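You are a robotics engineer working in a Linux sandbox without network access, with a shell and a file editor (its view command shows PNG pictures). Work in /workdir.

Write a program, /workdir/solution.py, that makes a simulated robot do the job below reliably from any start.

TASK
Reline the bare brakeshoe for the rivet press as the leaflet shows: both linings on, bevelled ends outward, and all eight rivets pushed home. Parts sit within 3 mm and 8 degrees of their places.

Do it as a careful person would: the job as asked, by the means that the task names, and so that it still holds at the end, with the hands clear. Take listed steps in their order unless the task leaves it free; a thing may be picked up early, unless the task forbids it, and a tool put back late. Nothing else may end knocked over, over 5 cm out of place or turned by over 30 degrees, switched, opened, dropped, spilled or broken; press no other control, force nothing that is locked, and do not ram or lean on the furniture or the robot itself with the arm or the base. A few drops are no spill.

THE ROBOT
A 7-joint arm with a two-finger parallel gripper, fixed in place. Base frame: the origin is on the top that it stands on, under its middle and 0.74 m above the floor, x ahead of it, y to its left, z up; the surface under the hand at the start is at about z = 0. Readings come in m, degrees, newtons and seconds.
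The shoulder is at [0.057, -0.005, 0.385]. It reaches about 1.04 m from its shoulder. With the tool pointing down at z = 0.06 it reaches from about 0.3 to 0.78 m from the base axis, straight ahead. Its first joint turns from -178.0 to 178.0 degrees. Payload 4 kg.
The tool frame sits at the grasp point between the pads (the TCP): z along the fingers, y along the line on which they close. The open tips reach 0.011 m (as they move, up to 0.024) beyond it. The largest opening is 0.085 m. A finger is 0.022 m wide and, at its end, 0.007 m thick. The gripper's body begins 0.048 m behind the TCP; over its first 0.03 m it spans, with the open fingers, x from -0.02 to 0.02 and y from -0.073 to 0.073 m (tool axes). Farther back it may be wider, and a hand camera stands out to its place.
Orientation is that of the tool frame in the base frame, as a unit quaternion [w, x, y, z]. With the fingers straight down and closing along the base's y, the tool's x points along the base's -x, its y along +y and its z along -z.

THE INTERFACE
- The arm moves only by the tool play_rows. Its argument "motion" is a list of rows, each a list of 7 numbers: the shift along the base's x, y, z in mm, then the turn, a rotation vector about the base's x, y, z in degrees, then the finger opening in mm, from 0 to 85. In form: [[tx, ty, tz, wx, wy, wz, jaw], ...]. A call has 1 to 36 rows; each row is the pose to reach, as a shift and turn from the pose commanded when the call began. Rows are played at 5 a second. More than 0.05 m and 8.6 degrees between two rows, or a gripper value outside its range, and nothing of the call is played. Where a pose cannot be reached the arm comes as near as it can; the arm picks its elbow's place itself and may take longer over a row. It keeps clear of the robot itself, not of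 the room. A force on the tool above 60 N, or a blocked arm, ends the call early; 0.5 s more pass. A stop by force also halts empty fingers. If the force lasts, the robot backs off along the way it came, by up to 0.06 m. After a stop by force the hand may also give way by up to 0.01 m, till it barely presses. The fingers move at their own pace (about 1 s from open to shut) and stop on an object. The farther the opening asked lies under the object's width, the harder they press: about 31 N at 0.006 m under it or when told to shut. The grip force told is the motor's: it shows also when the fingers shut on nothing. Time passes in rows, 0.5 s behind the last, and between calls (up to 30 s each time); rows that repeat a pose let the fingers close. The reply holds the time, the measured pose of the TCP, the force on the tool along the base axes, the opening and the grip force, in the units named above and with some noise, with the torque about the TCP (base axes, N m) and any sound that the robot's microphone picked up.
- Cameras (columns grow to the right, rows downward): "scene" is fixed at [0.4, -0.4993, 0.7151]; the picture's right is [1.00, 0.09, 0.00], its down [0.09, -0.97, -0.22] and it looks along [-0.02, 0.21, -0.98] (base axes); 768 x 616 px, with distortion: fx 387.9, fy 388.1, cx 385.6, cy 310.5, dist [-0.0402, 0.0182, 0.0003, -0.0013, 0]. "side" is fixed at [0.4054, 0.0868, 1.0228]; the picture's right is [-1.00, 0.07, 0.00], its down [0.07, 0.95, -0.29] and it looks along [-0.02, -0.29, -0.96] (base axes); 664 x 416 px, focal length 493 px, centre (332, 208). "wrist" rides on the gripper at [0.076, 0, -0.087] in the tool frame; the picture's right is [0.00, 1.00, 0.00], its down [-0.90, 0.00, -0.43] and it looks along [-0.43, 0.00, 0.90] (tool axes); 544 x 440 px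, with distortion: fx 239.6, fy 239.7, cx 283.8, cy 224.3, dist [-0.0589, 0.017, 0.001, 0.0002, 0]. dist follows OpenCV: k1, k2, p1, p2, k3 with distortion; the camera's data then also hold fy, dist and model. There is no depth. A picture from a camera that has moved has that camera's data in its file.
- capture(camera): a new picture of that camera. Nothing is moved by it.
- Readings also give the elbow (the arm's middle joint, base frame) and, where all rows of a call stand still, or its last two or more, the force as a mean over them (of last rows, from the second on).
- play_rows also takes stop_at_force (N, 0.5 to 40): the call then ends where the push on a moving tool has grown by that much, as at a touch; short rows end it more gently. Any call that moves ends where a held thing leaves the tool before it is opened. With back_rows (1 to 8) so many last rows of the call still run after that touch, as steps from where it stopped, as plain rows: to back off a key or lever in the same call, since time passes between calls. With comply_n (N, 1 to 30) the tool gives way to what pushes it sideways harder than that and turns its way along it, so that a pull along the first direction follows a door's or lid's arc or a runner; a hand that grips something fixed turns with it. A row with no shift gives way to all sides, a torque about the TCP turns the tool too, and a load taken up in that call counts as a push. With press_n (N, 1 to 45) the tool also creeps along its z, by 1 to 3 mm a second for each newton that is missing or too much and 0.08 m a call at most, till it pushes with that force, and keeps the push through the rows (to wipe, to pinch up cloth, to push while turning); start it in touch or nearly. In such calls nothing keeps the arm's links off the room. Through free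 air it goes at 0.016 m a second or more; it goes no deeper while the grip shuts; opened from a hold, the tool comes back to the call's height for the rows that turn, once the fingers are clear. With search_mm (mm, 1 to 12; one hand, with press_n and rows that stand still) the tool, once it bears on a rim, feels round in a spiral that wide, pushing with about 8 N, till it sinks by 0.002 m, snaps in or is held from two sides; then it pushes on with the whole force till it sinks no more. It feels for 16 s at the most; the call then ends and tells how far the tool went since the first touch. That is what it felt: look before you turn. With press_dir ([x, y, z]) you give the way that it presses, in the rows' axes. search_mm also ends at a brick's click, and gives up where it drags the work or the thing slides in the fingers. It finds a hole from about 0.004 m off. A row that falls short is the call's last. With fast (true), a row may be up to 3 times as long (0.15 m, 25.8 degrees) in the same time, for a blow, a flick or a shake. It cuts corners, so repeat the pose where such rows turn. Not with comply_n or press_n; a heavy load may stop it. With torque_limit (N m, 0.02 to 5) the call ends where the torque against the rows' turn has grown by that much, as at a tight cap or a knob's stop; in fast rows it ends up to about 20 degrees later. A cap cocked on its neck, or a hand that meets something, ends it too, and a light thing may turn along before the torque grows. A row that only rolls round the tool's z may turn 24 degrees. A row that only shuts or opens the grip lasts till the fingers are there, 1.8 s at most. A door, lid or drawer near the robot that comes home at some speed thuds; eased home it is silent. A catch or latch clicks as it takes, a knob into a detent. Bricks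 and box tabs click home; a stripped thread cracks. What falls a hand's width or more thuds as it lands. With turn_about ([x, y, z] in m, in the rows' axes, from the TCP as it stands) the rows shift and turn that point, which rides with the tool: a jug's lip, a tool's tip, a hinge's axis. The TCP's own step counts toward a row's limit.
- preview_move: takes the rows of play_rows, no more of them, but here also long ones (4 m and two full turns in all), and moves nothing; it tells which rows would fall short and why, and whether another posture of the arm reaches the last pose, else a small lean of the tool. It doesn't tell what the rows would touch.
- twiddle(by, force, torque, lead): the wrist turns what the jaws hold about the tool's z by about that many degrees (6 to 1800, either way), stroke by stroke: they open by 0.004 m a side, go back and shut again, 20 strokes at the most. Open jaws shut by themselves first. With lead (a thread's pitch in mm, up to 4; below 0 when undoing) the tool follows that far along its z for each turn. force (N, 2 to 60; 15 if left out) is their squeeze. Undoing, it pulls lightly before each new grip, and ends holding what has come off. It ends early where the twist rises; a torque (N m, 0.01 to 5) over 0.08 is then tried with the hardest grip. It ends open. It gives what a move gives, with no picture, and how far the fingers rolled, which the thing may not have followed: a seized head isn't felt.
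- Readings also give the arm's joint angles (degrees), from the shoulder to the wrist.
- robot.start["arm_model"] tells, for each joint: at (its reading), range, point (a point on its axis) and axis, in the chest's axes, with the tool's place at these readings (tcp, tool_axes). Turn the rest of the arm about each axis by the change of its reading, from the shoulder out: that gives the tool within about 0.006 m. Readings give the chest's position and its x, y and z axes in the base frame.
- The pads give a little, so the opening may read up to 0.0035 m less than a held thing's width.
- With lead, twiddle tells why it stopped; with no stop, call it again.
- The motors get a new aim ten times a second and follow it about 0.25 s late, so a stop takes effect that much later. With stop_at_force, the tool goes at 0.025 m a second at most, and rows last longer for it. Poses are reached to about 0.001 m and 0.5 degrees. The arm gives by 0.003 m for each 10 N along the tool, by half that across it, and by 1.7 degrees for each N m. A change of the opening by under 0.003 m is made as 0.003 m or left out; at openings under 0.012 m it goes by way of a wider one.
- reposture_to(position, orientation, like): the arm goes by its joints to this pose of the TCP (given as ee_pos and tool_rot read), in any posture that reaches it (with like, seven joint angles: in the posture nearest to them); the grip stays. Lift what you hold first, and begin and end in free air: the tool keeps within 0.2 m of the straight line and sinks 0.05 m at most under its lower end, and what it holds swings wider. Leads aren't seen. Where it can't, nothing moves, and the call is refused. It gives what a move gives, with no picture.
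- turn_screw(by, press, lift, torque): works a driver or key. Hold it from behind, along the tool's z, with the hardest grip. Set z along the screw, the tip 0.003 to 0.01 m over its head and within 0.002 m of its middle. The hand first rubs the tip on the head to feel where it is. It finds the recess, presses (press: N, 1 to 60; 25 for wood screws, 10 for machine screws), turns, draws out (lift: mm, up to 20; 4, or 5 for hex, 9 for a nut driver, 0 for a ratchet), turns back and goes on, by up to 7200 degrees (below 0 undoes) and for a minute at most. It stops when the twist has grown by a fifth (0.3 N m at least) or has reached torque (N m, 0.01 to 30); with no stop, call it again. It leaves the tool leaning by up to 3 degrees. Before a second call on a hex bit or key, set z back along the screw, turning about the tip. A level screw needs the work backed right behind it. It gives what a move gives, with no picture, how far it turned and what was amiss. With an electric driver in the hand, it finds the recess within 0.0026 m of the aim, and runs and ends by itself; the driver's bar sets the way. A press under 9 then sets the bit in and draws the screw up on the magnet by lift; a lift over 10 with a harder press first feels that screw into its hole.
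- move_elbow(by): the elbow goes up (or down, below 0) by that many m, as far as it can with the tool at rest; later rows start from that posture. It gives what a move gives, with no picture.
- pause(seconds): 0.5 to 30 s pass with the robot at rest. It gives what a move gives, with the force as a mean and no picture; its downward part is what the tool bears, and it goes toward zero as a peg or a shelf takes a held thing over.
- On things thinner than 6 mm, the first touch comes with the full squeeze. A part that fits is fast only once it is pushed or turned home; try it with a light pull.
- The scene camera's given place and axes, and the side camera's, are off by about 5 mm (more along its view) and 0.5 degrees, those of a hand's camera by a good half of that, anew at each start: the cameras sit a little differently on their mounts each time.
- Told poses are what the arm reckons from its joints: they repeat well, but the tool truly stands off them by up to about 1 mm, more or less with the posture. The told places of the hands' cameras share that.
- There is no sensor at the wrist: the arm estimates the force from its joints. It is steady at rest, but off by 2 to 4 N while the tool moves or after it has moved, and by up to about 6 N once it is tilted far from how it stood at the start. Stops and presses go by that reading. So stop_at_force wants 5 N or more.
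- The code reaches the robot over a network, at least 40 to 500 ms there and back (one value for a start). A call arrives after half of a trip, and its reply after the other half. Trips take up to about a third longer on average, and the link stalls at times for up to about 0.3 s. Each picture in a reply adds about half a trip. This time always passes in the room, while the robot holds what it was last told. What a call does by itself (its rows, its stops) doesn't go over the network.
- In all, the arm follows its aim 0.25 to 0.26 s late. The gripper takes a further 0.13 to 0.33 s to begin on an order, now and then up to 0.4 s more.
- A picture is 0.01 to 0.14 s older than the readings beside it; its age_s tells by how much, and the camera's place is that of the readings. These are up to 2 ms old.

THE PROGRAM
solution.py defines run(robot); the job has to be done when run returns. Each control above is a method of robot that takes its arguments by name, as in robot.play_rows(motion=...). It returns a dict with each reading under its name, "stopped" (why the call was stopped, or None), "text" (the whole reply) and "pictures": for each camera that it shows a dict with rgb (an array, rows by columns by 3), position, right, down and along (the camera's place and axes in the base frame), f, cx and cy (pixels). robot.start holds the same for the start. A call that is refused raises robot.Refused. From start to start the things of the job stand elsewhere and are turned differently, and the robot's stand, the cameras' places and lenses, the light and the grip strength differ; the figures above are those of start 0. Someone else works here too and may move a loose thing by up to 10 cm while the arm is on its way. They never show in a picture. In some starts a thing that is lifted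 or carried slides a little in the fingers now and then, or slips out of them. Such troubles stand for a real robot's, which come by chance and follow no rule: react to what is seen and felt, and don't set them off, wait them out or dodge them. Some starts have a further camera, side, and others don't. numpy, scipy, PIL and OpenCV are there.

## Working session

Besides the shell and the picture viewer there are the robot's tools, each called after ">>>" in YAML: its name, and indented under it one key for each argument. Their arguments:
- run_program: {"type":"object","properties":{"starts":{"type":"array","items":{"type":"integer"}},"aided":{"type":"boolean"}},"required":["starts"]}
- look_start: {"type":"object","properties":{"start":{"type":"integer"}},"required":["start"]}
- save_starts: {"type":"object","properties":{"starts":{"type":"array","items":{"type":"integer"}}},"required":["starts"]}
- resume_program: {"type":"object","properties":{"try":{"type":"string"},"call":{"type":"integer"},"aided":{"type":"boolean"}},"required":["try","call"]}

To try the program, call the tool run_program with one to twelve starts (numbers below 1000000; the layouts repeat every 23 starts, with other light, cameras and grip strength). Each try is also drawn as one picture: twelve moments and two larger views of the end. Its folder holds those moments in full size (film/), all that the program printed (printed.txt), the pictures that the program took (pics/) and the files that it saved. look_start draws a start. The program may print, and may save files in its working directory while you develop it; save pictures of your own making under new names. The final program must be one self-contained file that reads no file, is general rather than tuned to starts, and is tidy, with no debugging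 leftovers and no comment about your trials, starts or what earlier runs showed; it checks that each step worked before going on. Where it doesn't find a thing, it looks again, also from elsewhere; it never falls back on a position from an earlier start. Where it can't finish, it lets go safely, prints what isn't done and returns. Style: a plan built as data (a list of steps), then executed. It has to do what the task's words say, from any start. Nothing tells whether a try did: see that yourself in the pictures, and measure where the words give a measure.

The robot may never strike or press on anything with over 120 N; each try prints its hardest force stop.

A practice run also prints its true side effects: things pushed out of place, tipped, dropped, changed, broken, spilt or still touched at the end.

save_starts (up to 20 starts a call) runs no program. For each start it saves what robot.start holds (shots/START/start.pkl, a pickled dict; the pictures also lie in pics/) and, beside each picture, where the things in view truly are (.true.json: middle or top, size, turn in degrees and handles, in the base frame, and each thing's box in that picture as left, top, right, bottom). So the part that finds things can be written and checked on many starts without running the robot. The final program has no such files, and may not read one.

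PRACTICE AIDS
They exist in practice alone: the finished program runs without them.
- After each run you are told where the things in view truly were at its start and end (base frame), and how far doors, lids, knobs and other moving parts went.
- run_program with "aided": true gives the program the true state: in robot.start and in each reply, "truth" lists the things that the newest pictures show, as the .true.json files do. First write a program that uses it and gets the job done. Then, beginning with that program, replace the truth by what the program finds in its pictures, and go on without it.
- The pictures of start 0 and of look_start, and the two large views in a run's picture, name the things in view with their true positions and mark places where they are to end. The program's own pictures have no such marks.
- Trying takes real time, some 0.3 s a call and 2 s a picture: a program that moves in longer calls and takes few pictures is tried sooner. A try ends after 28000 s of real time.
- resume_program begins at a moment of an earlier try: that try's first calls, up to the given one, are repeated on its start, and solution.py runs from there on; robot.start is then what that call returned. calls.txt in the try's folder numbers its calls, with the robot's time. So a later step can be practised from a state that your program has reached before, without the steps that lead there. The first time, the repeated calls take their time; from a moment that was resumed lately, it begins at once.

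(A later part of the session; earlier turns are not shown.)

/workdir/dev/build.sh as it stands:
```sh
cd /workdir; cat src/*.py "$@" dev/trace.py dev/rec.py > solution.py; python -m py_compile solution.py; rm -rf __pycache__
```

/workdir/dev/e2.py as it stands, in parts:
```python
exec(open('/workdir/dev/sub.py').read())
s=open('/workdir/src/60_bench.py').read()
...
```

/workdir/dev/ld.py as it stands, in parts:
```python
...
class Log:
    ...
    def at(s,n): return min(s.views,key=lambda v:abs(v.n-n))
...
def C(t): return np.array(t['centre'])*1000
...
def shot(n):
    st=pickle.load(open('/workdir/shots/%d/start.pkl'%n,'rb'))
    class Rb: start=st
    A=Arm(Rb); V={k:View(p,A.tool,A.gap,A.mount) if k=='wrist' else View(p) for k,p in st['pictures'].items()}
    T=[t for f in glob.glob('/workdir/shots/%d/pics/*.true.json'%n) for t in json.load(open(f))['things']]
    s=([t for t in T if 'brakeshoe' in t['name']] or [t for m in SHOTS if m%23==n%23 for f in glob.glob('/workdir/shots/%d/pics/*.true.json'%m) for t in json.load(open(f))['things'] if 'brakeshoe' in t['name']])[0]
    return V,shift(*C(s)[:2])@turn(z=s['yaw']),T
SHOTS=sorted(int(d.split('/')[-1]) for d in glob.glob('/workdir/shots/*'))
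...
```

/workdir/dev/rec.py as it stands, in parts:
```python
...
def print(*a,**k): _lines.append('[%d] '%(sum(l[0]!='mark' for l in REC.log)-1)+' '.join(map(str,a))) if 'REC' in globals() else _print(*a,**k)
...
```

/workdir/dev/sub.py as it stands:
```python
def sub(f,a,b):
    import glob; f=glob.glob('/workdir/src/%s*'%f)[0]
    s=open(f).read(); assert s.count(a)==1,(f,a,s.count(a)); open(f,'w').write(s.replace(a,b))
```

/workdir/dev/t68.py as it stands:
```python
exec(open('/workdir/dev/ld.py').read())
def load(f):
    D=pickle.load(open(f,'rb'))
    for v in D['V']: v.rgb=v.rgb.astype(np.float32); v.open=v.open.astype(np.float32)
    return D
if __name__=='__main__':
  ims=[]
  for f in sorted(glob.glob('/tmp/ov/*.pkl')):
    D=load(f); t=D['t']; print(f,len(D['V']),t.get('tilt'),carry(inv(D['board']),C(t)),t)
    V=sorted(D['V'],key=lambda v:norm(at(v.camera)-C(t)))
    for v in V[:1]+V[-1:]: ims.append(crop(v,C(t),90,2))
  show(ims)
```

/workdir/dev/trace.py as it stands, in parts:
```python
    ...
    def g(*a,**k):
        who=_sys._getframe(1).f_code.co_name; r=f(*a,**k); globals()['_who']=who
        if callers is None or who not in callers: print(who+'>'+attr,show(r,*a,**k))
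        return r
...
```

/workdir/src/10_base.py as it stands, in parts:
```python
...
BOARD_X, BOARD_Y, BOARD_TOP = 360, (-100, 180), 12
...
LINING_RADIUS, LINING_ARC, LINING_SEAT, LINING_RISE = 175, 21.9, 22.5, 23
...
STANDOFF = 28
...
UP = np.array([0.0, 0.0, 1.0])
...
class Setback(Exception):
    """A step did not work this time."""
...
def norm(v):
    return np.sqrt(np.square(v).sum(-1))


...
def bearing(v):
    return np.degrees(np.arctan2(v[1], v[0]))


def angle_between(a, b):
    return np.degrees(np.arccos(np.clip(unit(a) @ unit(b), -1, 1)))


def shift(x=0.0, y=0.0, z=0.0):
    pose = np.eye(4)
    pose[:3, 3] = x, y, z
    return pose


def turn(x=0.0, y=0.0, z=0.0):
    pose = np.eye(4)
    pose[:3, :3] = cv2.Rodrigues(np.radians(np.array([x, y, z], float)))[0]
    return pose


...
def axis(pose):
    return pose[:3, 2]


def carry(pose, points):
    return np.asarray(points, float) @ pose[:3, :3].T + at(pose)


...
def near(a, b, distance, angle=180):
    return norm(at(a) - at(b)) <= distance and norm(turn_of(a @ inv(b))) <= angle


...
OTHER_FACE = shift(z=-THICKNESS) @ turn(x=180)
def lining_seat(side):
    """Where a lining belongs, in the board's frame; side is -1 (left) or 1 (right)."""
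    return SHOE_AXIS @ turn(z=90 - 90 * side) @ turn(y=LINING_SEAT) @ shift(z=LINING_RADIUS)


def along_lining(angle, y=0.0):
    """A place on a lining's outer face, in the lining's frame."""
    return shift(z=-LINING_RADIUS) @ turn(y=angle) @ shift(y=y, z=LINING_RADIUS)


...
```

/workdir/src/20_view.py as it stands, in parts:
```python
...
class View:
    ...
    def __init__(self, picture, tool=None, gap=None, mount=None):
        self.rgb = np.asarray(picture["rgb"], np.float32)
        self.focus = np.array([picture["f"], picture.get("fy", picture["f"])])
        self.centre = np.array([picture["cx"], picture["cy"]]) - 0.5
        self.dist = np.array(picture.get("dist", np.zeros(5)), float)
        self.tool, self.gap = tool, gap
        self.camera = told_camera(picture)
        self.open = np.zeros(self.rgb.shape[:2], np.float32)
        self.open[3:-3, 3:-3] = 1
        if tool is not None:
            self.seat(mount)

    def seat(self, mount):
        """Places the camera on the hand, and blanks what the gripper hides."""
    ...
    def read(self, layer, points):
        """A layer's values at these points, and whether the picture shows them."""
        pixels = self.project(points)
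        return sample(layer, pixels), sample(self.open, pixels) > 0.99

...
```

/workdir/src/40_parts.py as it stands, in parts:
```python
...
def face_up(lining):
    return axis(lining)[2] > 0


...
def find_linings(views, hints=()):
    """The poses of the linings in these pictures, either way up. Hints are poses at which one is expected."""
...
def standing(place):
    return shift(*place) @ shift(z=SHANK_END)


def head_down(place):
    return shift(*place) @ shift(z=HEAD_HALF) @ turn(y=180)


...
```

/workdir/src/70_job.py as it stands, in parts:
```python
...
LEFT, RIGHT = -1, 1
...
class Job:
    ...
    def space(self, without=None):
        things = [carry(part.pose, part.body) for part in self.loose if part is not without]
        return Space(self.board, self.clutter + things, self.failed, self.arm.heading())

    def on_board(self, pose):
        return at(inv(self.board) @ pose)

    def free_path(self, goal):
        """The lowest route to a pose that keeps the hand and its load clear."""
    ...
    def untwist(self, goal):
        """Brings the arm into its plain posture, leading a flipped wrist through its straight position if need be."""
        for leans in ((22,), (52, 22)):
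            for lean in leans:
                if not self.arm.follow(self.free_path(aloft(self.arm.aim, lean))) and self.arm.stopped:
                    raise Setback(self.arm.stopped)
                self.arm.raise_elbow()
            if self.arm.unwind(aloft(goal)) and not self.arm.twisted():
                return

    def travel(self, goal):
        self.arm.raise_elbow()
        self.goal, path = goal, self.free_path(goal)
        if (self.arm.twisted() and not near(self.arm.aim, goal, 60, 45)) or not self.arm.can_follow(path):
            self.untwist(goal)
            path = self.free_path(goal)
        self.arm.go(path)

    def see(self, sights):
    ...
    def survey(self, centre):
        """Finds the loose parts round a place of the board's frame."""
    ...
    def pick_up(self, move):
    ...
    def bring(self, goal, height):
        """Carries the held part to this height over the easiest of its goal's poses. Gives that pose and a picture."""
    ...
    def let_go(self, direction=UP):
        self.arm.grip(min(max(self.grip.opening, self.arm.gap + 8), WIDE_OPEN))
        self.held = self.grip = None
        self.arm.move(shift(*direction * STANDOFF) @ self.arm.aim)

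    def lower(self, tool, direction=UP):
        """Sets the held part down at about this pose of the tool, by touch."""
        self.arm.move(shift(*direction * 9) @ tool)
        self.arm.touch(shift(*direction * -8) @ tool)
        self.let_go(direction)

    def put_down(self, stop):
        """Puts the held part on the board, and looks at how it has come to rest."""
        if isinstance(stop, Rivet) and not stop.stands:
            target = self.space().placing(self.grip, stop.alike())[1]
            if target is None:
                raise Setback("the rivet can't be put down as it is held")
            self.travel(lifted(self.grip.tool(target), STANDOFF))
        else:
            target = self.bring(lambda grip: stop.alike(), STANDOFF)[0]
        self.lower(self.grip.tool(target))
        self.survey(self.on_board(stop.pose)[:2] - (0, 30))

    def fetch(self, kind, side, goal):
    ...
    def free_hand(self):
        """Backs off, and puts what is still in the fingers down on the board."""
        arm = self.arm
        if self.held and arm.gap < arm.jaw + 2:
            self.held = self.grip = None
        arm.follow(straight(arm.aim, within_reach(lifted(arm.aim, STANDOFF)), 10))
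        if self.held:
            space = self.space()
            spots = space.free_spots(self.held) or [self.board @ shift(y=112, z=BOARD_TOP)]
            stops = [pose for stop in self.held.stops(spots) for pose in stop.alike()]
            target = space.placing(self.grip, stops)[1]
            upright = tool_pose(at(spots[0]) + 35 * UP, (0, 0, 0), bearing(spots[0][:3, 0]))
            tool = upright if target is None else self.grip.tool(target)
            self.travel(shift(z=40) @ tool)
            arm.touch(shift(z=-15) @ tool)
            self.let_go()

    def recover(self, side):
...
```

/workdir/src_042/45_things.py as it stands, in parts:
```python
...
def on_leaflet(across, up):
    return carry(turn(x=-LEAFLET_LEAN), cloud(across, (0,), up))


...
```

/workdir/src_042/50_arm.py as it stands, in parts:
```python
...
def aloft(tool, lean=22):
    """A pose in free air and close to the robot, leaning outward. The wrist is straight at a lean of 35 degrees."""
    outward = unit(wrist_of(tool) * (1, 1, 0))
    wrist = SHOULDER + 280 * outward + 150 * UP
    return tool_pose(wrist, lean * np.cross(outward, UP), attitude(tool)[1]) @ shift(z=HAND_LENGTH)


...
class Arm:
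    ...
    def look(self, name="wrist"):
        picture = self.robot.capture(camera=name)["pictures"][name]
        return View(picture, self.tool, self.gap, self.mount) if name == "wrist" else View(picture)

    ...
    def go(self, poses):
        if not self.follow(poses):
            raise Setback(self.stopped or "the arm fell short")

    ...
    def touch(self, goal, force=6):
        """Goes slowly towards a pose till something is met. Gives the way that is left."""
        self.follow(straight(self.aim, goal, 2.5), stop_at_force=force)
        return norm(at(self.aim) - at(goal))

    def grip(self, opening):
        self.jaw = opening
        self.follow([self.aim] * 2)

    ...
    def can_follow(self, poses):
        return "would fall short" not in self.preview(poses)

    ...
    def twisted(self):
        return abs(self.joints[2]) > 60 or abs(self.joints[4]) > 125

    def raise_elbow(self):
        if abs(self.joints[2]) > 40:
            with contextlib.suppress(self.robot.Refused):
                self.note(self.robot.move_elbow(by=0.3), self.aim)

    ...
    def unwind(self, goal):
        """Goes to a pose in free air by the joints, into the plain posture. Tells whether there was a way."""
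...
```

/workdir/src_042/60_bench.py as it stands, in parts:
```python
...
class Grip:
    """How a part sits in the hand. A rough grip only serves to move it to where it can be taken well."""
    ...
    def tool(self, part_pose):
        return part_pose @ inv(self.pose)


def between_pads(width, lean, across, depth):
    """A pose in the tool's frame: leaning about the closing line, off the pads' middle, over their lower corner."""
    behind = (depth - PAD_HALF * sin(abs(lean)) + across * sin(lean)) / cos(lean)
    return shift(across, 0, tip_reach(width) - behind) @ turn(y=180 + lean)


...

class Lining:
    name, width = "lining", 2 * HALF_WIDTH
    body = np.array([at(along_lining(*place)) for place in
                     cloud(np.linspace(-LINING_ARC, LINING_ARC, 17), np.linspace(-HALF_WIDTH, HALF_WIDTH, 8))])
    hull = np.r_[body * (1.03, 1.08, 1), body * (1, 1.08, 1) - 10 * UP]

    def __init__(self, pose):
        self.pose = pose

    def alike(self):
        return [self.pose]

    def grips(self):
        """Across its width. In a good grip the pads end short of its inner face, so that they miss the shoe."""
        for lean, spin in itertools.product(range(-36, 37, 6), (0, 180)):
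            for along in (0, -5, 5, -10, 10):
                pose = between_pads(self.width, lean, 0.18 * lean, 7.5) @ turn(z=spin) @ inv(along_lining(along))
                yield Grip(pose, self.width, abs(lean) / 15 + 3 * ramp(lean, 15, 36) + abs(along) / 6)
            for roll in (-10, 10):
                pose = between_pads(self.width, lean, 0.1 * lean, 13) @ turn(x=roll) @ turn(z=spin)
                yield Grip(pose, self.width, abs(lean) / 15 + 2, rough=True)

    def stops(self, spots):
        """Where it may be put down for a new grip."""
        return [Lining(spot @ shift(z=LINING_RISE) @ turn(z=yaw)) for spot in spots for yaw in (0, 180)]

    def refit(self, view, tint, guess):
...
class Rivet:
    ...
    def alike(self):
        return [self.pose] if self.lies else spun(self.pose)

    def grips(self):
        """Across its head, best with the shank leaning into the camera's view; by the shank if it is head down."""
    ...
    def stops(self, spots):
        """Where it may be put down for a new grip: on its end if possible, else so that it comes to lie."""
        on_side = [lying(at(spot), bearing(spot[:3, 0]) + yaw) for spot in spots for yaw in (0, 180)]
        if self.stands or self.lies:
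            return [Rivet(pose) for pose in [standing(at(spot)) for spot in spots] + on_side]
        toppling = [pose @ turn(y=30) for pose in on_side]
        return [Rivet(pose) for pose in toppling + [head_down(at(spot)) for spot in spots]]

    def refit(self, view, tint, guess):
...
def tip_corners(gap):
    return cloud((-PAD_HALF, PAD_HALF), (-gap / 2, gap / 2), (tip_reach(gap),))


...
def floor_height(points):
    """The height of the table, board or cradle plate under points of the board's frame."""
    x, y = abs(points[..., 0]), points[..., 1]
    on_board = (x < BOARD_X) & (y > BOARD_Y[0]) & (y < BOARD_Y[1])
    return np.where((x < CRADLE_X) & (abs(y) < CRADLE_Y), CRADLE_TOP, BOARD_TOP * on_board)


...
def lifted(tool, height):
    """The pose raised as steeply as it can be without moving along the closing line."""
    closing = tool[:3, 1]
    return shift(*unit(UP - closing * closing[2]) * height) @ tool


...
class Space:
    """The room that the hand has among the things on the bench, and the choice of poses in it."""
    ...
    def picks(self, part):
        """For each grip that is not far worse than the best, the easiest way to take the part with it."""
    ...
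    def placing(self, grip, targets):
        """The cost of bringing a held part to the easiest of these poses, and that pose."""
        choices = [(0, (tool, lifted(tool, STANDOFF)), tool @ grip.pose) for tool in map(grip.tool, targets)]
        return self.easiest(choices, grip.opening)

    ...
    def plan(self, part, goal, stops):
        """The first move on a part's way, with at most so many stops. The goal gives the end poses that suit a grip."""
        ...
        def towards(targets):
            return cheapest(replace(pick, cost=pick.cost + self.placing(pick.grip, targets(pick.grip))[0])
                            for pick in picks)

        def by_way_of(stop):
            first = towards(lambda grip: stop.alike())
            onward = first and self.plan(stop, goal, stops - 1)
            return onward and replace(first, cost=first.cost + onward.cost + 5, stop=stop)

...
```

```bash
cd /workdir && cat > /tmp/ed.py <<'E'
exec(open('/workdir/dev/sub.py').read())
sub(60,'''    def grips(self):
        """Across its width. In a good grip''','''    def grips(self):
        return self.face_grips() if face_up(self.pose) else self.back_grips()

    def face_grips(self):
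        """Across its width. In a good grip''')
sub(60,'''    def stops(self, spots):
        """Where it may be put down for a new grip."""
        return [Lining(spot @ shift(z=LINING_RISE) @ turn(z=yaw)) for spot in spots for yaw in (0, 180)]
''','''    def back_grips(self):
        """Upside down: in the middle to move it, or from beyond one end to turn it over."""
        for lean, spin, roll in itertools.product((-62, -55, -48, -40, -30, -15, 0, 15, 30), (0, 180), (0, -10, 10)):
            pads = between_pads(self.width, lean, 0.1 * lean, 7 + abs(roll) / 2) @ turn(x=roll)
            pose = pads @ shift(x=np.clip(lean, -44, 0)) @ turn(z=spin) @ OTHER_FACE
            yield Grip(pose, self.width, abs(roll) / 4, rough=True)

    def stops(self, spots):
        """Poses at which it may be let go for a new grip, each with the pose at which it will then rest."""
        flat = [spot @ shift(z=LINING_RISE) @ turn(z=yaw) for spot in spots for yaw in (0, 180)]
        if face_up(self.pose):
            return steady(flat)
        toppling = [(pose @ shift(64, 0, 51) @ turn(y=72), pose) for pose in flat]
        return toppling + steady(spot @ turn(x=180) for spot in spots)
''')
sub(60,'''        """Where it may be put down for a new grip: on its end if possible, else so that it comes to lie."""
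''','''        """As for a lining: on its end if possible, else so that it comes to lie."""
''')
sub(60,'''            return [Rivet(pose) for pose in [standing(at(spot)) for spot in spots] + on_side]
        toppling = [pose @ turn(y=30) for pose in on_side]
        return [Rivet(pose) for pose in toppling + [head_down(at(spot)) for spot in spots]]
''','''            return steady([standing(at(spot)) for spot in spots] + on_side)
        toppling = [(pose @ turn(y=30), pose) for pose in on_side]
        return toppling + steady(head_down(at(spot)) for spot in spots)
''')
sub(60,'''class Lining:
''','''def steady(poses):
    return [(pose, pose) for pose in poses]


class Lining:
''')
sub(60,'''        def by_way_of(stop):
            first = towards(lambda grip: stop.alike())
            onward = first and self.plan(stop, goal, stops - 1)
''','''        def by_way_of(poses):
            stop, resting = map(type(part), poses)
            first = towards(lambda grip: stop.alike())
            onward = first and self.plan(resting, goal, stops - 1)
''')
sub(70,'''    def put_down(self, stop):
        """Puts the held part on the board, and looks at how it has come to rest."""
        if isinstance(stop, Rivet) and not stop.stands:
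            target = self.space().placing(self.grip, stop.alike())[1]
            if target is None:
                raise Setback("the rivet can't be put down as it is held")
            self.travel(lifted(self.grip.tool(target), STANDOFF))
        else:
            target = self.bring(lambda grip: stop.alike(), STANDOFF)[0]
        self.lower(self.grip.tool(target))
        self.survey(self.on_board(stop.pose)[:2] - (0, 30))
''','''    def lower_unseen(self, tool):
        """The same from farther off, for a part that may have slid in the fingers."""
        self.travel(shift(z=35) @ tool)
        self.arm.touch(shift(z=-15) @ tool)
        self.let_go()

    def put_down(self, stop):
        """Puts the held part on the board, and looks at how it has come to rest."""
        if angle_between(axis(stop.pose), UP) < 45:
            target = self.bring(lambda grip: stop.alike(), STANDOFF)[0]
            self.lower(self.grip.tool(target))
        else:
            target = self.space().placing(self.grip, stop.alike())[1]
            if target is None:
                raise Setback(f"the {stop.name} can't be put down as it is held")
            self.lower_unseen(self.grip.tool(target))
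        self.survey(self.on_board(stop.pose)[:2] - (0, 30))
''')
sub(70,'''            stops = [pose for stop in self.held.stops(spots) for pose in stop.alike()]
''','''            stops = [pose for stop, _ in self.held.stops(spots) for pose in type(self.held)(stop).alike()]
''')
sub(70,'''            tool = upright if target is None else self.grip.tool(target)
            self.travel(shift(z=40) @ tool)
            arm.touch(shift(z=-15) @ tool)
            self.let_go()
''','''            self.lower_unseen(upright if target is None else self.grip.tool(target))
''')
sub(70,'''    def travel(self, goal):
        self.arm.raise_elbow()
        self.goal, path = goal, self.free_path(goal)
        if (self.arm.twisted() and not near(self.arm.aim, goal, 60, 45)) or not self.arm.can_follow(path):
            self.untwist(goal)
            path = self.free_path(goal)
        self.arm.go(path)
''','''    def way_to(self, goal):
        """A free path that the arm can follow, if need be after a change of posture; None if there is none."""
        self.arm.raise_elbow()
        self.goal, path = goal, self.free_path(goal)
        if (not self.arm.twisted() or near(self.arm.aim, goal, 60, 45)) and self.arm.can_follow(path):
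            return path
        self.untwist(goal)
        path = self.free_path(goal)
        return path if self.arm.can_follow(path) else None

    def travel(self, goal):
        path = self.way_to(goal)
        if path is None:
            raise Setback("the arm has no way to its goal")
        self.arm.go(path)
''')
sub(70,'''            if tool is not None:
                self.travel(tool)
                views.append(self.arm.look())
''','''            if tool is not None and (path := self.way_to(tool)):
                self.arm.go(path)
                views.append(self.arm.look())
''')
sub(70,'''            if self.arm.unwind(aloft(goal)) and not self.arm.twisted():
                return
''','''            if self.arm.unwind(aloft(goal)) and not self.arm.twisted():
                return
        self.arm.unwind(aloft(self.arm.aim)) or self.arm.unwind(self.home)
''')
E
python /tmp/ed.py; cat > dev/t71.py <<'E'
# plans for overturned linings in all layouts
exec(open('/workdir/dev/ld.py').read())
rng=np.random.default_rng(int(sys.argv[1]) if sys.argv[1:] else 0); bad=0;n=0
for lay in range(23):
    m=[s for s in SHOTS if s%23==lay][0]; V,B,T=shot(m)
    leaf=carry(B@shift(0,218,0),on_leaflet(np.arange(-210,211,10),np.arange(0,305,10))); out=[]
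    for k,(x,y) in enumerate([(-45,99),(50,99),(rng.uniform(-150,150),-135),(rng.uniform(-250,250),rng.choice([-100,120]))]):
        yaw=rng.uniform(-30,30) if k<3 else rng.uniform(0,180)
        if k==3 and y<0: y=-175
        part=Lining(B@shift(x,y,float(floor_height(np.array([x,y,0.]))))@turn(z=yaw)@turn(x=180)); side=-1 if x<0 else 1
        sp=Space(B,[leaf],[],bearing(at(B))); t0=time.time()
        mv=sp.plan(part,lambda g:[] if g.rough else [B@lining_seat(side)],3); n+=1; bad+=mv is None
        out.append('None(%d picks, r%d)'%(len(sp.picks(part)),norm(at(part.pose)[:2])) if mv is None else '%4.0f lean%3.0f tilt%3.0f'%(mv.cost,angle_between(axis(mv.tool),-UP),angle_between(axis(mv.stop.pose),UP)))
        out[-1]+=' %.0fs'%(time.time()-t0)
    print(lay,at(B)[:2].round(),round(bearing(B[:3,0])),' | '.join(out),flush=True)
print(bad,n)
E
OMP_NUM_THREADS=1 timeout 550 python dev/t71.py
```

```text
0 [ 380. -265.] 180   10 lean 30 tilt 72 1s |   20 lean 15 tilt180 3s |   14 lean 55 tilt 72 1s |   14 lean 55 tilt 72 1s
1 [456.  81.] -135   18 lean 15 tilt180 3s |   21 lean 15 tilt180 2s | None(0 picks, r337) 0s |   21 lean  0 tilt180 2s
2 [265. 280.] -90   19 lean 15 tilt180 3s |   22 lean  0 tilt180 2s | None(0 picks, r439) 0s |   22 lean  0 tilt180 2s
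3 [265. 280.] -90   19 lean 15 tilt180 2s |   23 lean  0 tilt180 2s | None(0 picks, r441) 0s |   11 lean 30 tilt 72 1s
4 [265. 330.] -90   18 lean 15 tilt180 2s |   22 lean 15 tilt180 2s | None(0 picks, r222) 0s | None(0 picks, r126) 0s
5 [265. 380.] -90   10 lean 30 tilt 72 1s |   14 lean 30 tilt 72 1s |   18 lean 40 tilt 72 1s |   16 lean 30 tilt 72 1s
6 [265. 280.] -90   17 lean 40 tilt 72 1s |   15 lean 30 tilt 72 1s | None(0 picks, r347) 0s |   26 lean 30 tilt180 2s
7 [265. 280.] -90   10 lean 30 tilt 72 1s |   23 lean 15 tilt180 2s | None(0 picks, r384) 0s |   14 lean 55 tilt 72 1s
8 [265. 330.] -90   10 lean 30 tilt 72 1s |   14 lean 30 tilt 72 1s | None(0 picks, r253) 0s |   12 lean 30 tilt 72 1s
9 [265. 330.] -90   10 lean 30 tilt 72 1s |   13 lean 30 tilt 72 1s | None(0 picks, r482) 0s |   11 lean 30 tilt 72 1s
10 [265. 330.] -90   11 lean 30 tilt 72 1s |   13 lean 30 tilt 72 1s | None(0 picks, r307) 0s |   14 lean 30 tilt 72 1s
11 [385.  11.] -135   13 lean 30 tilt 72 1s |   15 lean 48 tilt 72 1s | None(0 picks, r324) 0s |   15 lean 48 tilt 72 1s
12 [265. 280.] -90   12 lean 30 tilt 72 1s |   22 lean  0 tilt180 2s | None(0 picks, r194) 0s |   18 lean  0 tilt180 2s
13 [385.  11.] -135   20 lean 15 tilt180 3s |   14 lean 30 tilt 72 1s |   17 lean 30 tilt 72 1s |   14 lean 40 tilt 72 1s
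14 [265. 330.] -90   18 lean 15 tilt180 2s |   21 lean 15 tilt180 2s | None(0 picks, r229) 0s |   14 lean 30 tilt 72 1s
15 [265. 280.] -90   12 lean 30 tilt 72 1s |   14 lean 30 tilt 72 1s | None(0 picks, r208) 0s |   14 lean 40 tilt 72 1s
16 [215. 430.] -90   17 lean 15 tilt180 2s |   13 lean 30 tilt 72 1s | None(0 picks, r506) 0s |   21 lean  0 tilt180 2s
17 [265. 380.] -90   10 lean 30 tilt 72 1s |   20 lean 15 tilt180 2s | None(0 picks, r537) 0s |   21 lean 15 tilt180 2s
18 [385.  11.] -135   12 lean 30 tilt 72 1s |   15 lean 48 tilt 72 1s |   12 lean 40 tilt 72 1s |   22 lean  0 tilt180 2s
19 [265. 280.] -90   19 lean 15 tilt180 2s |   14 lean 30 tilt 72 1s | None(0 picks, r375) 0s |   11 lean 30 tilt 72 1s
20 [265. 330.] -90   13 lean 30 tilt 72 1s |   13 lean 30 tilt 72 1s | None(0 picks, r330) 0s |   21 lean  0 tilt180 2s
21 [265. 280.] -90   11 lean 30 tilt 72 1s |   23 lean  0 tilt180 2s | None(0 picks, r274) 0s |   14 lean 48 tilt 72 1s
22 [385.  11.] -135   11 lean 30 tilt 72 1s |   22 lean 15 tilt180 2s | None(0 picks, r407) 0s |   19 lean 15 tilt180 2s
20 92
```

```bash
cd /workdir && cat > /tmp/ed.py <<'E'
exec(open('/workdir/dev/sub.py').read())
sub(60,'''        """Upside down: in the middle to move it, or from beyond one end to turn it over."""
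        for lean, spin, roll in itertools.product((-62, -55, -48, -40, -30, -15, 0, 15, 30), (0, 180), (0, -10, 10)):
            pads = between_pads(self.width, lean, 0.1 * lean, 7 + abs(roll) / 2) @ turn(x=roll)
            pose = pads @ shift(x=np.clip(lean, -44, 0)) @ turn(z=spin) @ OTHER_FACE
            yield Grip(pose, self.width, abs(roll) / 4, rough=True)
''','''        """Upside down: from beyond one end to turn it over, or from above to move it."""
        holds = [(lean, -15) for lean in (-76, -69, -62, -55)] + list(itertools.product((-15, 0, 15), (0, -15, 15)))
        for (lean, along), spin, roll in itertools.product(holds, (0, 180), (0, -10, 10)):
            pads = between_pads(self.width, lean, 0, 7 + abs(lean) / 15 + abs(roll) / 2) @ turn(x=roll)
            pose = pads @ OTHER_FACE @ along_lining(along) @ turn(z=spin)
            yield Grip(pose, self.width, abs(roll) / 4 + abs(along) / 10, rough=True)
''')
E
python /tmp/ed.py; cat > dev/t72.py <<'E'
exec(open('/workdir/dev/t68.py').read().split("if __name")[0])
p=Lining(turn(x=180))
for g in list(p.grips())[::6]:
    t=g.tool(p.pose); c=carry(t,tip_corners(56)); b=carry(g.pose,Lining.hull); print('lean %.0f'%angle_between(axis(t),-UP),'tcp',at(t),'corner',c[c[:,2].argmin()],'lining back to z=%.0f'%b[abs(b[:,0])<22,2].min())
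for f in sorted(glob.glob('/tmp/ov/*.pkl')):
    D=load(f); t=D['t']; B=D['board']
    if t['tilt']<120: continue
    for k in range(0,12,4):
        P=[p for p in find_linings(D['V'][k:k+4]) if norm(at(p)-C(t))<35]
        if P: break
    if not P: print(f,'not found'); continue
    leaf=carry(B@shift(0,218,0),on_leaflet(np.arange(-210,211,10),np.arange(0,305,10))); part=Lining(P[0]); sp=Space(B,[leaf],[],bearing(at(B)))
    mv=sp.plan(part,lambda g:[] if g.rough else [B@lining_seat(-1)],3)
    print(f,k,len(sp.picks(part)),mv and '%4.0f lean%3.0f tilt%3.0f'%(mv.cost,angle_between(axis(mv.tool),-UP),angle_between(axis(mv.stop.pose),UP)))
E
OMP_NUM_THREADS=1 python dev/t72.py; OMP_NUM_THREADS=1 timeout 550 python dev/t71.py
```

```text
lean 61 tcp [55.05  0.   22.46] corner [ 43.   -28.     3.21] lining back to z=-9
lean 54 tcp [55.78  0.   25.12] corner [ 46.17 -28.     4.54] lining back to z=-6
lean 47 tcp [55.02  0.   27.11] corner [ 47.99 -28.     5.51] lining back to z=-4
lean 40 tcp [53.62  0.   28.63] corner [ 49.28 -28.     6.34] lining back to z=-3
lean 15 tcp [ 3.76 -0.   24.04] corner [  9.24 -28.     2.  ] lining back to z=9
lean 0 tcp [42.71  0.   30.16] corner [ 53.71 -28.    10.29] lining back to z=10
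lean 30 tcp [-35.44   0.    28.21] corner [-35.85 -28.     5.5 ] lining back to z=9
lean 0 tcp [ 0.   -0.   22.87] corner [ 11. -28.   3.] lining back to z=12
lean 15 tcp [39.37  0.   28.05] corner [ 33.89 -28.     6.01] lining back to z=12
lean 15 tcp [-39.37   0.    28.05] corner [-33.89 -28.     6.01] lining back to z=12
lean 15 tcp [-3.76 -0.   24.04] corner [ -9.24 -28.     2.  ] lining back to z=9
lean 30 tcp [35.44  0.   28.21] corner [ 35.85 -28.     5.5 ] lining back to z=9
lean 0 tcp [-42.71   0.    30.16] corner [-31.71 -28.    10.29] lining back to z=10
/tmp/ov/035_start5001_176.pkl 0 15   25 lean  1 tilt180
/tmp/ov/035_start5012_147.pkl 0 12   23 lean 15 tilt180
/tmp/ov/035_start5025_160.pkl 0 13   21 lean  0 tilt180
/tmp/ov/035_start5038_186.pkl 0 11   25 lean  0 tilt180
/tmp/ov/035_start5066_105.pkl 8 1 None
/tmp/ov/035_start5066_64.pkl 0 18   23 lean  1 tilt180
/tmp/ov/035_start5073_111.pkl 0 18   21 lean  0 tilt180
0 [ 380. -265.] 180   23 lean  0 tilt180 5s |   25 lean  0 tilt180 6s |   15 lean 54 tilt 72 1s |   15 lean 54 tilt 72 1s
1 [456.  81.] -135   23 lean  0 tilt180 5s |   26 lean  0 tilt180 5s |   26 lean 15 tilt180 5s |   27 lean  0 tilt180 5s
2 [265. 280.] -90   22 lean  0 tilt180 3s |   23 lean  0 tilt180 2s |   23 lean  0 tilt180 2s |   23 lean  0 tilt180 2s
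3 [265. 280.] -90   22 lean  0 tilt180 3s |   23 lean  0 tilt180 2s |   23 lean  0 tilt180 2s |   14 lean 54 tilt 72 1s
4 [265. 330.] -90   24 lean  0 tilt180 5s |   25 lean  0 tilt180 5s | None(0 picks, r222) 0s | None(0 picks, r126) 0s
5 [265. 380.] -90   26 lean  0 tilt180 5s |   21 lean 40 tilt 72 1s |   19 lean 40 tilt 72 1s |   18 lean 40 tilt 72 1s
6 [265. 280.] -90   18 lean 47 tilt 72 1s |   16 lean 47 tilt 72 1s |   23 lean  0 tilt180 2s |   27 lean  0 tilt180 2s
7 [265. 280.] -90   22 lean  0 tilt180 2s |   23 lean  0 tilt180 2s |   23 lean  0 tilt180 2s |   15 lean 54 tilt 72 1s
8 [265. 330.] -90   23 lean  0 tilt180 5s |   17 lean 47 tilt 72 1s | None(0 picks, r253) 0s |   23 lean  0 tilt180 5s
9 [265. 330.] -90   23 lean  0 tilt180 5s |   25 lean  0 tilt180 5s |   25 lean  0 tilt180 5s |   15 lean 54 tilt 72 1s
10 [265. 330.] -90   20 lean 40 tilt 72 1s |   25 lean  0 tilt180 5s |   27 lean  0 tilt180 5s |   24 lean  0 tilt180 6s
11 [385.  11.] -135   14 lean 40 tilt 72 1s |   16 lean 47 tilt 72 1s |   23 lean  0 tilt180 3s |   16 lean 47 tilt 72 1s
12 [265. 280.] -90   16 lean 47 tilt 72 1s |   23 lean  0 tilt180 2s | None(0 picks, r194) 0s |   23 lean  0 tilt180 3s
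13 [385.  11.] -135   21 lean  0 tilt180 3s |   16 lean 47 tilt 72 1s |   31 lean 10 tilt180 2s |   15 lean 40 tilt 72 1s
14 [265. 330.] -90   24 lean  0 tilt180 5s |   25 lean  0 tilt180 5s | None(0 picks, r229) 0s |   16 lean 40 tilt 72 1s
15 [265. 280.] -90   16 lean 40 tilt 72 1s |   16 lean 47 tilt 72 1s | None(0 picks, r208) 0s |   15 lean 40 tilt 72 1s
16 [215. 430.] -90   30 lean  0 tilt180 11s |   32 lean  0 tilt180 11s |   31 lean  0 tilt180 11s |   34 lean  0 tilt180 11s
17 [265. 380.] -90   26 lean  0 tilt180 5s |   28 lean  0 tilt180 5s |   28 lean  0 tilt180 4s |   30 lean 15 tilt180 4s
18 [385.  11.] -135   14 lean 40 tilt 72 1s |   16 lean 47 tilt 72 1s |   13 lean 40 tilt 72 1s |   23 lean  0 tilt180 2s
19 [265. 280.] -90   22 lean  0 tilt180 2s |   16 lean 47 tilt 72 1s |   22 lean  0 tilt180 2s |   14 lean 54 tilt 72 1s
20 [265. 330.] -90   18 lean 40 tilt 72 1s |   17 lean 47 tilt 72 1s |   26 lean  0 tilt180 4s |   25 lean  0 tilt180 4s
21 [265. 280.] -90   16 lean 40 tilt 72 1s |   23 lean  0 tilt180 2s |   27 lean  0 tilt180 2s |   15 lean 54 tilt 72 1s
22 [385.  11.] -135   20 lean  0 tilt180 2s |   23 lean  0 tilt180 2s |   22 lean  0 tilt180 2s |   21 lean  0 tilt180 2s
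6 92
```

```bash
cd /workdir && cat > dev/over.py <<'E'

# ---- development: turn each lining upside down first
import random as _random
_todo={LEFT,RIGHT}; _lay=Job.lay_lining; _fetch=Job.fetch
def _grips():
    for lean,spin in itertools.product((-25,-32,-40),(0,180)):
        yield Grip(between_pads(56,lean,0,9)@along_lining(-13)@turn(z=spin),56,0,rough=True)
def fetch(s,kind,side,goal):
    if side in _todo:
        _todo.discard(side); rng=_random.Random(int(abs(at(s.board)[0]*1000))+side)
        _fetch(s,kind,side,goal); s.put_down(Lining(s.board@shift(70*side,125,BOARD_TOP+LINING_RISE)@turn(z=90-90*side)))
        part=min((p for p in s.loose if isinstance(p,Lining)),key=lambda p:norm(s.on_board(p.pose)-(70*side,125,35))); part.grips=_grips
        for _ in range(30):
            x,y,yaw=rng.uniform(-150,150),rng.choice([105,110,120,-140]),rng.uniform(-35,35)
            spot=s.board@shift(x,y,BOARD_TOP)
            rel=[spot@turn(z=yaw+a)@shift(65,0,0)@turn(y=75)@shift(-65,0,-12.6)@turn(x=180) for a in (0,180)]
            move=s.space(part).plan(part,lambda g:rel,0)
            if move and norm(at(spot))>300: break
        else: print('NO FLIP'); del part.grips; return _fetch(s,kind,side,goal)
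        s.pick_up(move); s.lower_unseen(s.grip.tool(s.space().placing(s.grip,rel)[1])); print('DROPPED 0',x,y,yaw)
        s.survey(np.array([x,min(y,80)]))
    _fetch(s,kind,side,goal)
Job.fetch=fetch
PLAN=[s for s in PLAN if s.bore is None and s.action is not Job.check_side]
SEARCH_AREAS=SEARCH_AREAS[2:4]
_choose=Job.choose
def choose(s,*a):
    try: return _choose(s,*a)
    except Setback as e:
        if 'within reach' in str(e): raise RuntimeError(e)
        raise
Job.choose=choose
E
sh dev/build.sh dev/over.py; cat dev/n.sh dev/s.py
```

```text
# n.sh RUN START FROM TO
awk -v a=$3 -v b=$4 '{n=substr($1,2)+0; if(n>=a&&n<=b)print}' /workdir/runs/$1_start$2/notes.txt | grep -v -E 'brass_in_bore' | sed -E 's/ +/ /g; s/\[ /[/g; s/ \]/]/g; s/-?0\.([] ])/0\1/g' | cut -c1-${5:-170}
# summary of a run: s.py RUN
exec(open('/workdir/dev/ld.py').read())
import re
for d in sorted(glob.glob('/workdir/runs/%s_*'%sys.argv[1]),key=lambda d:int(d.split('start')[1])):
    N=open(d+'/notes.txt').read().split('\n'); tries=''; k=0; push=[]
    for l in N:
        if 'insert_rivet>touch' in l: k+=1
        if 'STEP' in l and k: tries+='%x'%k; k=0
    print('---',d.split('_')[-1],'feels',tries,'unwinds',sum('unwind' in l for l in N),'relays',sum('put_down>survey' in l for l in N),'misfit',[l.split()[2] for l in N if 'misfit' in l and float(l.split()[2])<20][:8])
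    for l in N:
        if l and '>' not in l[:40] and '== STEP' not in l and 'preview_move' not in l and not ('!!' in l and 'left the tool' in l): print('   ',l[:150])
    L=Log(d)
    if L.truth:
        sh=L.things('brakeshoe') or [t for v in L.views for t in v.truth if 'brakeshoe' in t['name']]; TB=inv(shift(*C(sh[0])[:2])@turn(z=sh[0]['yaw'])); T=[t for v in L.views[-4:] for t in v.truth]+L.end
        want=[carry(lining_seat(s)@b,(0,0,-14.4)) for s in (-1,1) for b in BORES]
        print('    truth: rivets',[round(float(min(norm(carry(TB,C(t))-w) for t in T if 'rivet' in t['name'])),1) for w in want],'max force',max(norm(np.array(r['force'])) for _,_,r in L.log if 'force' in r).round())
```

>>> run_program:
  starts: [6003,6004,6008,6014]
  aided: true

```text
start 6003: the program ran to its end; ended at 448 s after 239 calls; force stops 0; side effects: none; picture: runs/047_start6003/film.png
truly, at the start (base frame, m): brake lining middle [0.614, -0.159, 0.017], turned -129.0 degrees; lining rivet middle [0.674, -0.388, 0.024], turned 78.0 degrees; lining rivet middle [0.67, -0.344, 0.024], turned 144.0 degrees; lining rivet middle [0.636, -0.388, 0.024], turned 35.0 degrees; lining rivet middle [0.63, -0.417, 0.024], turned -113.0 degrees; brake lining middle [0.116, -0.23, 0.023], turned 180.0 degrees; lining rivet middle [0.083, -0.392, 0.024], turned -156.0 degrees; lining rivet middle [0.053, -0.421, 0.024], turned -154.0 degrees; lining rivet middle [0.03, -0.26, 0.024], turned -104.0 degrees; lining rivet middle [0.093, -0.327, 0.024], turned 99.0 degrees; bare brakeshoe middle [0.38, -0.265, 0.054], turned 180.0 degrees; lining board middle [0.38, -0.305, 0.011], turned 180.0 degrees
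truly, at the end (base frame, m): brake lining middle [0.443, -0.266, 0.081], turned 0.0 degrees; lining rivet middle [0.674, -0.388, 0.024], turned 78.0 degrees; lining rivet middle [0.67, -0.344, 0.024], turned 144.0 degrees; lining rivet middle [0.636, -0.388, 0.024], turned 35.0 degrees; lining rivet middle [0.63, -0.417, 0.024], turned -112.0 degrees; brake lining middle [0.317, -0.266, 0.081], turned -180.0 degrees; lining rivet middle [0.083, -0.392, 0.024], turned -156.0 degrees; lining rivet middle [0.053, -0.421, 0.024], turned -154.0 degrees; lining rivet middle [0.03, -0.26, 0.024], turned -104.0 degrees; lining rivet middle [0.093, -0.327, 0.024], turned 99.0 degrees; bare brakeshoe middle [0.38, -0.265, 0.054], turned -180.0 degrees; lining board middle [0.38, -0.305, 0.011], turned -180.0 degrees

start 6004: the program ran to its end; ended at 560 s after 328 calls; force stops 0; side effects: none; picture: runs/047_start6004/film.png
truly, at the start (base frame, m): brake lining middle [0.614, 0.339, 0.02], turned -15.0 degrees; lining rivet middle [0.771, 0.155, 0.024], turned 6.0 degrees; lining rivet middle [0.77, 0.286, 0.012], turned -36.0 degrees; lining rivet middle [0.708, 0.289, 0.024], turned -115.0 degrees; lining rivet middle [0.74, 0.189, 0.024], turned -94.0 degrees; brake lining middle [0.218, -0.089, 0.023], turned -125.0 degrees; lining rivet middle [0.384, -0.244, 0.024], turned -53.0 degrees; lining rivet middle [0.399, -0.197, 0.024], turned -146.0 degrees; lining rivet middle [0.303, -0.118, 0.024], turned 91.0 degrees; lining rivet middle [0.351, -0.225, 0.024], turned 105.0 degrees
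truly, at the end (base frame, m): brake lining middle [0.501, 0.126, 0.081], turned 45.0 degrees; lining rivet middle [0.771, 0.155, 0.024], turned 6.0 degrees; lining rivet middle [0.77, 0.286, 0.012], turned -36.0 degrees; lining rivet middle [0.708, 0.289, 0.024], turned -115.0 degrees; lining rivet middle [0.74, 0.189, 0.024], turned -94.0 degrees; brake lining middle [0.411, 0.037, 0.081], turned -135.0 degrees; lining rivet middle [0.384, -0.244, 0.024], turned -53.0 degrees; lining rivet middle [0.399, -0.197, 0.024], turned -146.0 degrees; lining rivet middle [0.303, -0.118, 0.024], turned 91.0 degrees; lining rivet middle [0.351, -0.225, 0.024], turned 105.0 degrees

start 6008: the program ran to its end; ended at 519 s after 296 calls; force stops 0; side effects: none; picture: runs/047_start6008/film.png
truly, at the start (base frame, m): brake lining middle [0.194, 0.7, 0.019], turned 91.0 degrees; lining rivet middle [0.437, 0.633, 0.024], turned -1.0 degrees; lining rivet middle [0.387, 0.615, 0.024], turned 10.0 degrees; lining rivet middle [0.44, 0.603, 0.024], turned -152.0 degrees; lining rivet middle [0.291, 0.644, 0.024], turned 121.0 degrees; brake lining middle [0.23, 0.116, 0.023], turned -90.0 degrees; lining rivet middle [0.392, 0.036, 0.024], turned -19.0 degrees; lining rivet middle [0.46, 0.058, 0.005], turned -91.0 degrees; lining rivet middle [0.303, 0.1, 0.024], turned 156.0 degrees; lining rivet middle [0.3, 0.069, 0.024], turned -122.0 degrees; lining leaflet middle [0.57, 0.381, 0.133], turned -92.0 degrees; bare brakeshoe middle [0.265, 0.38, 0.054], turned -90.0 degrees; lining board middle [0.305, 0.38, 0.011], turned -90.0 degrees
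truly, at the end (base frame, m): brake lining middle [0.247, 0.443, 0.082], turned 80.0 degrees; lining rivet middle [0.437, 0.633, 0.024], turned -1.0 degrees; lining rivet middle [0.387, 0.615, 0.024], turned 10.0 degrees; lining rivet middle [0.44, 0.603, 0.024], turned -152.0 degrees; lining rivet middle [0.291, 0.644, 0.024], turned 121.0 degrees; brake lining middle [0.265, 0.317, 0.081], turned -90.0 degrees; lining rivet middle [0.392, 0.036, 0.024], turned -19.0 degrees; lining rivet middle [0.46, 0.058, 0.005], turned -91.0 degrees; lining rivet middle [0.303, 0.1, 0.024], turned 156.0 degrees; lining rivet middle [0.3, 0.069, 0.024], turned -122.0 degrees; lining leaflet middle [0.57, 0.381, 0.133], turned -92.0 degrees; bare brakeshoe middle [0.265, 0.38, 0.054], turned -90.0 degrees; lining board middle [0.305, 0.38, 0.011], turned -90.0 degrees

start 6014: the program ran to its end; ended at 416 s after 242 calls; force stops 0; side effects: none; picture: runs/047_start6014/film.png
truly, at the start (base frame, m): brake lining middle [0.557, 0.324, 0.017], turned 104.0 degrees; lining rivet middle [0.622, 0.165, 0.024], turned -55.0 degrees; lining rivet middle [0.701, 0.063, 0.012], turned 28.0 degrees; lining rivet middle [0.713, 0.161, 0.024], turned -78.0 degrees; lining rivet middle [0.66, 0.171, 0.024], turned -112.0 degrees; brake lining middle [0.173, -0.131, 0.023], turned -128.0 degrees; lining rivet middle [0.235, -0.28, 0.024], turned 176.0 degrees; lining rivet middle [0.347, -0.271, 0.024], turned -25.0 degrees; lining rivet middle [0.118, -0.244, 0.012], turned -26.0 degrees; lining rivet middle [0.273, -0.339, 0.024], turned -58.0 degrees; bare brakeshoe middle [0.385, 0.011, 0.054], turned -135.0 degrees; lining board middle [0.414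, -0.018, 0.011], turned -135.0 degrees; lining leaflet middle [0.591, -0.21, 0.133], turned -136.0 degrees
truly, at the end (base frame, m): brake lining middle [0.43, 0.055, 0.081], turned 45.0 degrees; lining rivet middle [0.622, 0.165, 0.024], turned -55.0 degrees; lining rivet middle [0.701, 0.063, 0.012], turned 28.0 degrees; lining rivet middle [0.713, 0.161, 0.024], turned -78.0 degrees; lining rivet middle [0.66, 0.171, 0.024], turned -112.0 degrees; brake lining middle [0.341, -0.034, 0.081], turned -135.0 degrees; lining rivet middle [0.235, -0.28, 0.024], turned 177.0 degrees; lining rivet middle [0.347, -0.271, 0.024], turned -25.0 degrees; lining rivet middle [0.118, -0.244, 0.012], turned -26.0 degrees; lining rivet middle [0.273, -0.339, 0.024], turned -58.0 degrees; bare brakeshoe middle [0.385, 0.011, 0.054], turned -135.0 degrees; lining board middle [0.414, -0.018, 0.011], turned -135.0 degrees; lining leaflet middle [0.591, -0.21, 0.133], turned -136.0 degrees
```

```bash
cd /workdir && for s in 6003 6004 6014; do echo "--- $s"; grep -E 'choose|DROPPED|NO FLIP|lower_unseen|lay lining [a-z]*:|Error|sound|Not done|relined' runs/047_start$s/notes.txt | sed -E 's/ +/ /g; s/array//; s/ j .*//' | cut -c1-150; done; echo; grep -v -E 'raise_elbow|preview|unwind|survey|pick_up' runs/047_start6008/notes.txt | sed -E 's/ +/ /g; s/array//; s/ j .*//' | cut -c1-170 | tail -60
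```

```text
--- 6003
[46] fetch>choose lining at [-235.2 -107.9 27.6] tilt 6 cost 1.6 lam -0 w56 stop None
[56] lay lining left: stopped in row 19: the held thing left the tool; the commanded pose is now the measured one
[86] fetch>choose lining at [-102.6 78.7 40.4] tilt 5 cost 2.5 lam -0 w56 stop None
[89] lay lining left: the lining is not where it was
[119] fetch>choose lining at [-143.4 118.3 34.5] tilt 0 cost 1.3 lam -0 w56 stop None
[139] lay lining left: the lining does not lie on its holes
[170] fetch>choose lining at [-85.9 0.7 85.8] tilt 26 cost 1.5 lam -0 w56 stop None
[190] fetch>choose lining at [264.6 -35.4 33.6] tilt 1 cost 2.4 lam 18 w56 stop None
[199] lay lining right: the lining did not come up
[214] fetch>choose lining at [264.4 -35.2 33.6] tilt 0 cost 3.5 lam 16 w56 stop None
[239] The shoe is relined.
--- 6004
[47] fetch>choose lining at [-293.8 -72.2 32.3] tilt 10 cost 1.3 lam -0 w56 stop None
[86] lower_unseen>touch True left 18.2
[88] DROPPED 0 -48.39345259443928 120 -13.051438169900909
[103] fetch>choose lining at [-44.3 117.6 12.3] tilt 179 cost 26.4 lam 180 w56 stop (([ 0., 112., 12.]), '')
[114] lower_unseen>touch True left 15.2
[130] fetch>choose lining at [ 0.2 112. 12.6] tilt 179 cost 17.6 lam 140 w56 stop (([-64., 112., 86.]), '')
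[141] lower_unseen>touch True left 8.1
[159] fetch>choose lining at [ 3.5 111.9 35.1] tilt 0 cost 1.3 lam -0 w56 stop None
[170] lay lining left: stopped in row 2: the held thing left the tool; the commanded pose is now the measured one
[201] fetch>choose lining at [-67.3 -2.5 91.9] tilt 23 cost 2.4 lam -24 w56 stop None
[221] fetch>choose lining at [288.1 -48.4 34.7] tilt 0 cost 5.1 lam 28 w56 stop None
[260] lower_unseen>touch True left 14.9
[262] DROPPED 0 135.76802829222976 105 -14.422285552832989
[276] fetch>choose lining at [133.9 106.1 12.7] tilt 179 cost 17.2 lam 126 w56 stop (([ 64., 112., 86.]), '')
[289] lower_unseen>touch True left 9.1
[304] fetch>choose lining at [ -2.2 112.6 34.7] tilt 1 cost 2.0 lam 12 w56 stop None
[328] The shoe is relined.
--- 6014
[49] fetch>choose lining at [-342.7 -101.2 28.4] tilt 6 cost 1.2 lam -0 w56 stop None
[76] lay lining left: the arm fell short
[113] fetch>choose lining at [-69.5 125. 34.2] tilt 0 cost 1.1 lam -0 w56 stop None
[135] fetch>choose lining at [249.9 -49.6 33.9] tilt 1 cost 8.3 lam 34 w56 stop None
[173] lower_unseen>touch True left 15.5
[175] DROPPED 0 -149.39629309933505 105 21.30774707387269
[190] fetch>choose lining at [-145.5 106.4 12.5] tilt 180 cost 16.3 lam 140 w56 stop (([ 64., 112., 86.]), '')
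[201] lower_unseen>touch True left 8.7
[217] fetch>choose lining at [ -3.3 112.1 34.5] tilt 0 cost 3.4 lam 17 w56 stop None
[242] The shoe is relined.

[0] == STEP find shoe t=0
[7] find_shoe>fit_edges [4.6 2.5 3.6] [-0.2 -0.1 -0. ] sup 0.87
[20] find_shoe>calibrate (([264.8, 380.1, -0.2]), '[-2.3 1.6 4. ] [-0.1 0.3 0. ]', '0.92')
[20] find_shoe>board_tint None
[20] == STEP find parts right t=20
[32] == STEP find parts left t=36
[45] == STEP lay lining left t=59
[46] fetch>choose lining at [-320.4 -71.3 29.9] tilt 4 cost 2.0 lam -12 w56 stop None
[50] refit>fit_lining [ 0.3 -0.3 0.9] [-0.5 -0.1 0. ] sup 0.88
[57] inspect_load>refit_held [ 0.4 -0.1 0.1] [-0.3 -0.7 -0.3] True sup 0.94
[59] lower>touch True left 7.7
[77] refit>fit_lining [-0. -0.2 0.3] [-0.4 0.4 0.1] sup 0.93
[85] lower_unseen>touch True left 15.2
[87] DROPPED 0 -40.091419263756734 120 2.2451221016908747
[103] fetch>choose lining at [-35.7 120.4 12.8] tilt 179 cost 16.1 lam 140 w56 stop (([-64., 112., 86.]), '')
[106] refit>fit_lining [-0.4 0.1 -0.7] [-0.3 0.1 -0.1] sup 0.73
[118] lower_unseen>touch True left 8.4
[135] fetch>choose lining at [ 2. 111.9 34.5] tilt 1 cost 1.3 lam -0 w56 stop None
[138] refit>fit_lining [0.7 0.2 0.3] [-0.3 -0.2 0.2] sup 0.90
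[145] inspect_load>refit_held [ 0.1 -0.1 0. ] [0.2 0.4 0.1] True sup 0.86
[147] lower>touch True left 9.0
[155] check_side>find_linings ['[-0.2 0. -0.3] [-0.5 -0.1 -0. ]']
[155] confirm_shoe>fit_edges [ 0.2 0. -0. ] [-0. 0. -0.] sup 0.70
[155] check_side>misfit 0.13 0.34
[155] check_bores>brass_in_bore 0.06
[155] check_bores>brass_in_bore 0.0
[155] check_bores>brass_in_bore 0.01
[155] check_bores>brass_in_bore 0.0
[155] == STEP lay lining right t=263
[156] fetch>choose lining at [264. -35.2 34.4] tilt 1 cost 2.7 lam 18 w56 stop None
[160] refit>fit_lining [-0.1 0.3 0.4] [ 0.6 0.6 -0.1] sup 0.87
[167] inspect_load>refit_held [ 0. 0. -0.2] [ 0.3 -0.1 0.2] True sup 0.90
[169] lower>touch True left 7.6
[187] refit>fit_lining [-0.1 0.2 -0.2] [ 0.1 0.3 -0.1] sup 0.93
[195] lower_unseen>touch True left 15.2
[197] DROPPED 0 111.49066103894654 110 33.49364004526126
[210] fetch>choose lining at [112.8 110. 12.5] tilt 180 cost 29.1 lam 180 w56 stop (([ 0., 112., 12.]), '')
[214] refit>fit_lining [-0.9 0.2 -0.3] [-0.4 -0.1 0. ] sup 0.82
[221] lower_unseen>touch True left 15.7
[237] fetch>choose lining at [ 1. 111.9 12.6] tilt 179 cost 23.0 lam 140 w56 stop (([-64., 112., 86.]), '')
[241] refit>fit_lining [-0.6 -0.4 -0.5] [ 0.6 0.2 -0.1] sup 0.65
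[248] lower_unseen>touch True left 8.3
[266] fetch>choose lining at [ 2.5 112.2 34.4] tilt 0 cost 4.0 lam 12 w56 stop None
[270] refit>fit_lining [-0.3 -0.3 0.6] [0. 0.4 0.1] sup 0.94
[278] inspect_load>refit_held [-0.1 0. -0.5] [-0. -1.2 -0.4] True sup 0.93
[280] lower>touch True left 8.7
[288] check_side>find_linings ['[-0.2 -0.1 0. ] [ 0.2 -0.2 0.1]']
[288] confirm_shoe>fit_edges [ 0.1 0. -0. ] [ 0. 0. -0.2] sup 0.83
[288] check_side>misfit 0.43 0.12
[288] check_bores>brass_in_bore 0.01
[288] check_bores>brass_in_bore 0.02
[288] check_bores>brass_in_bore 0.0
[288] check_bores>brass_in_bore 0.0
[292] The shoe is relined.
```

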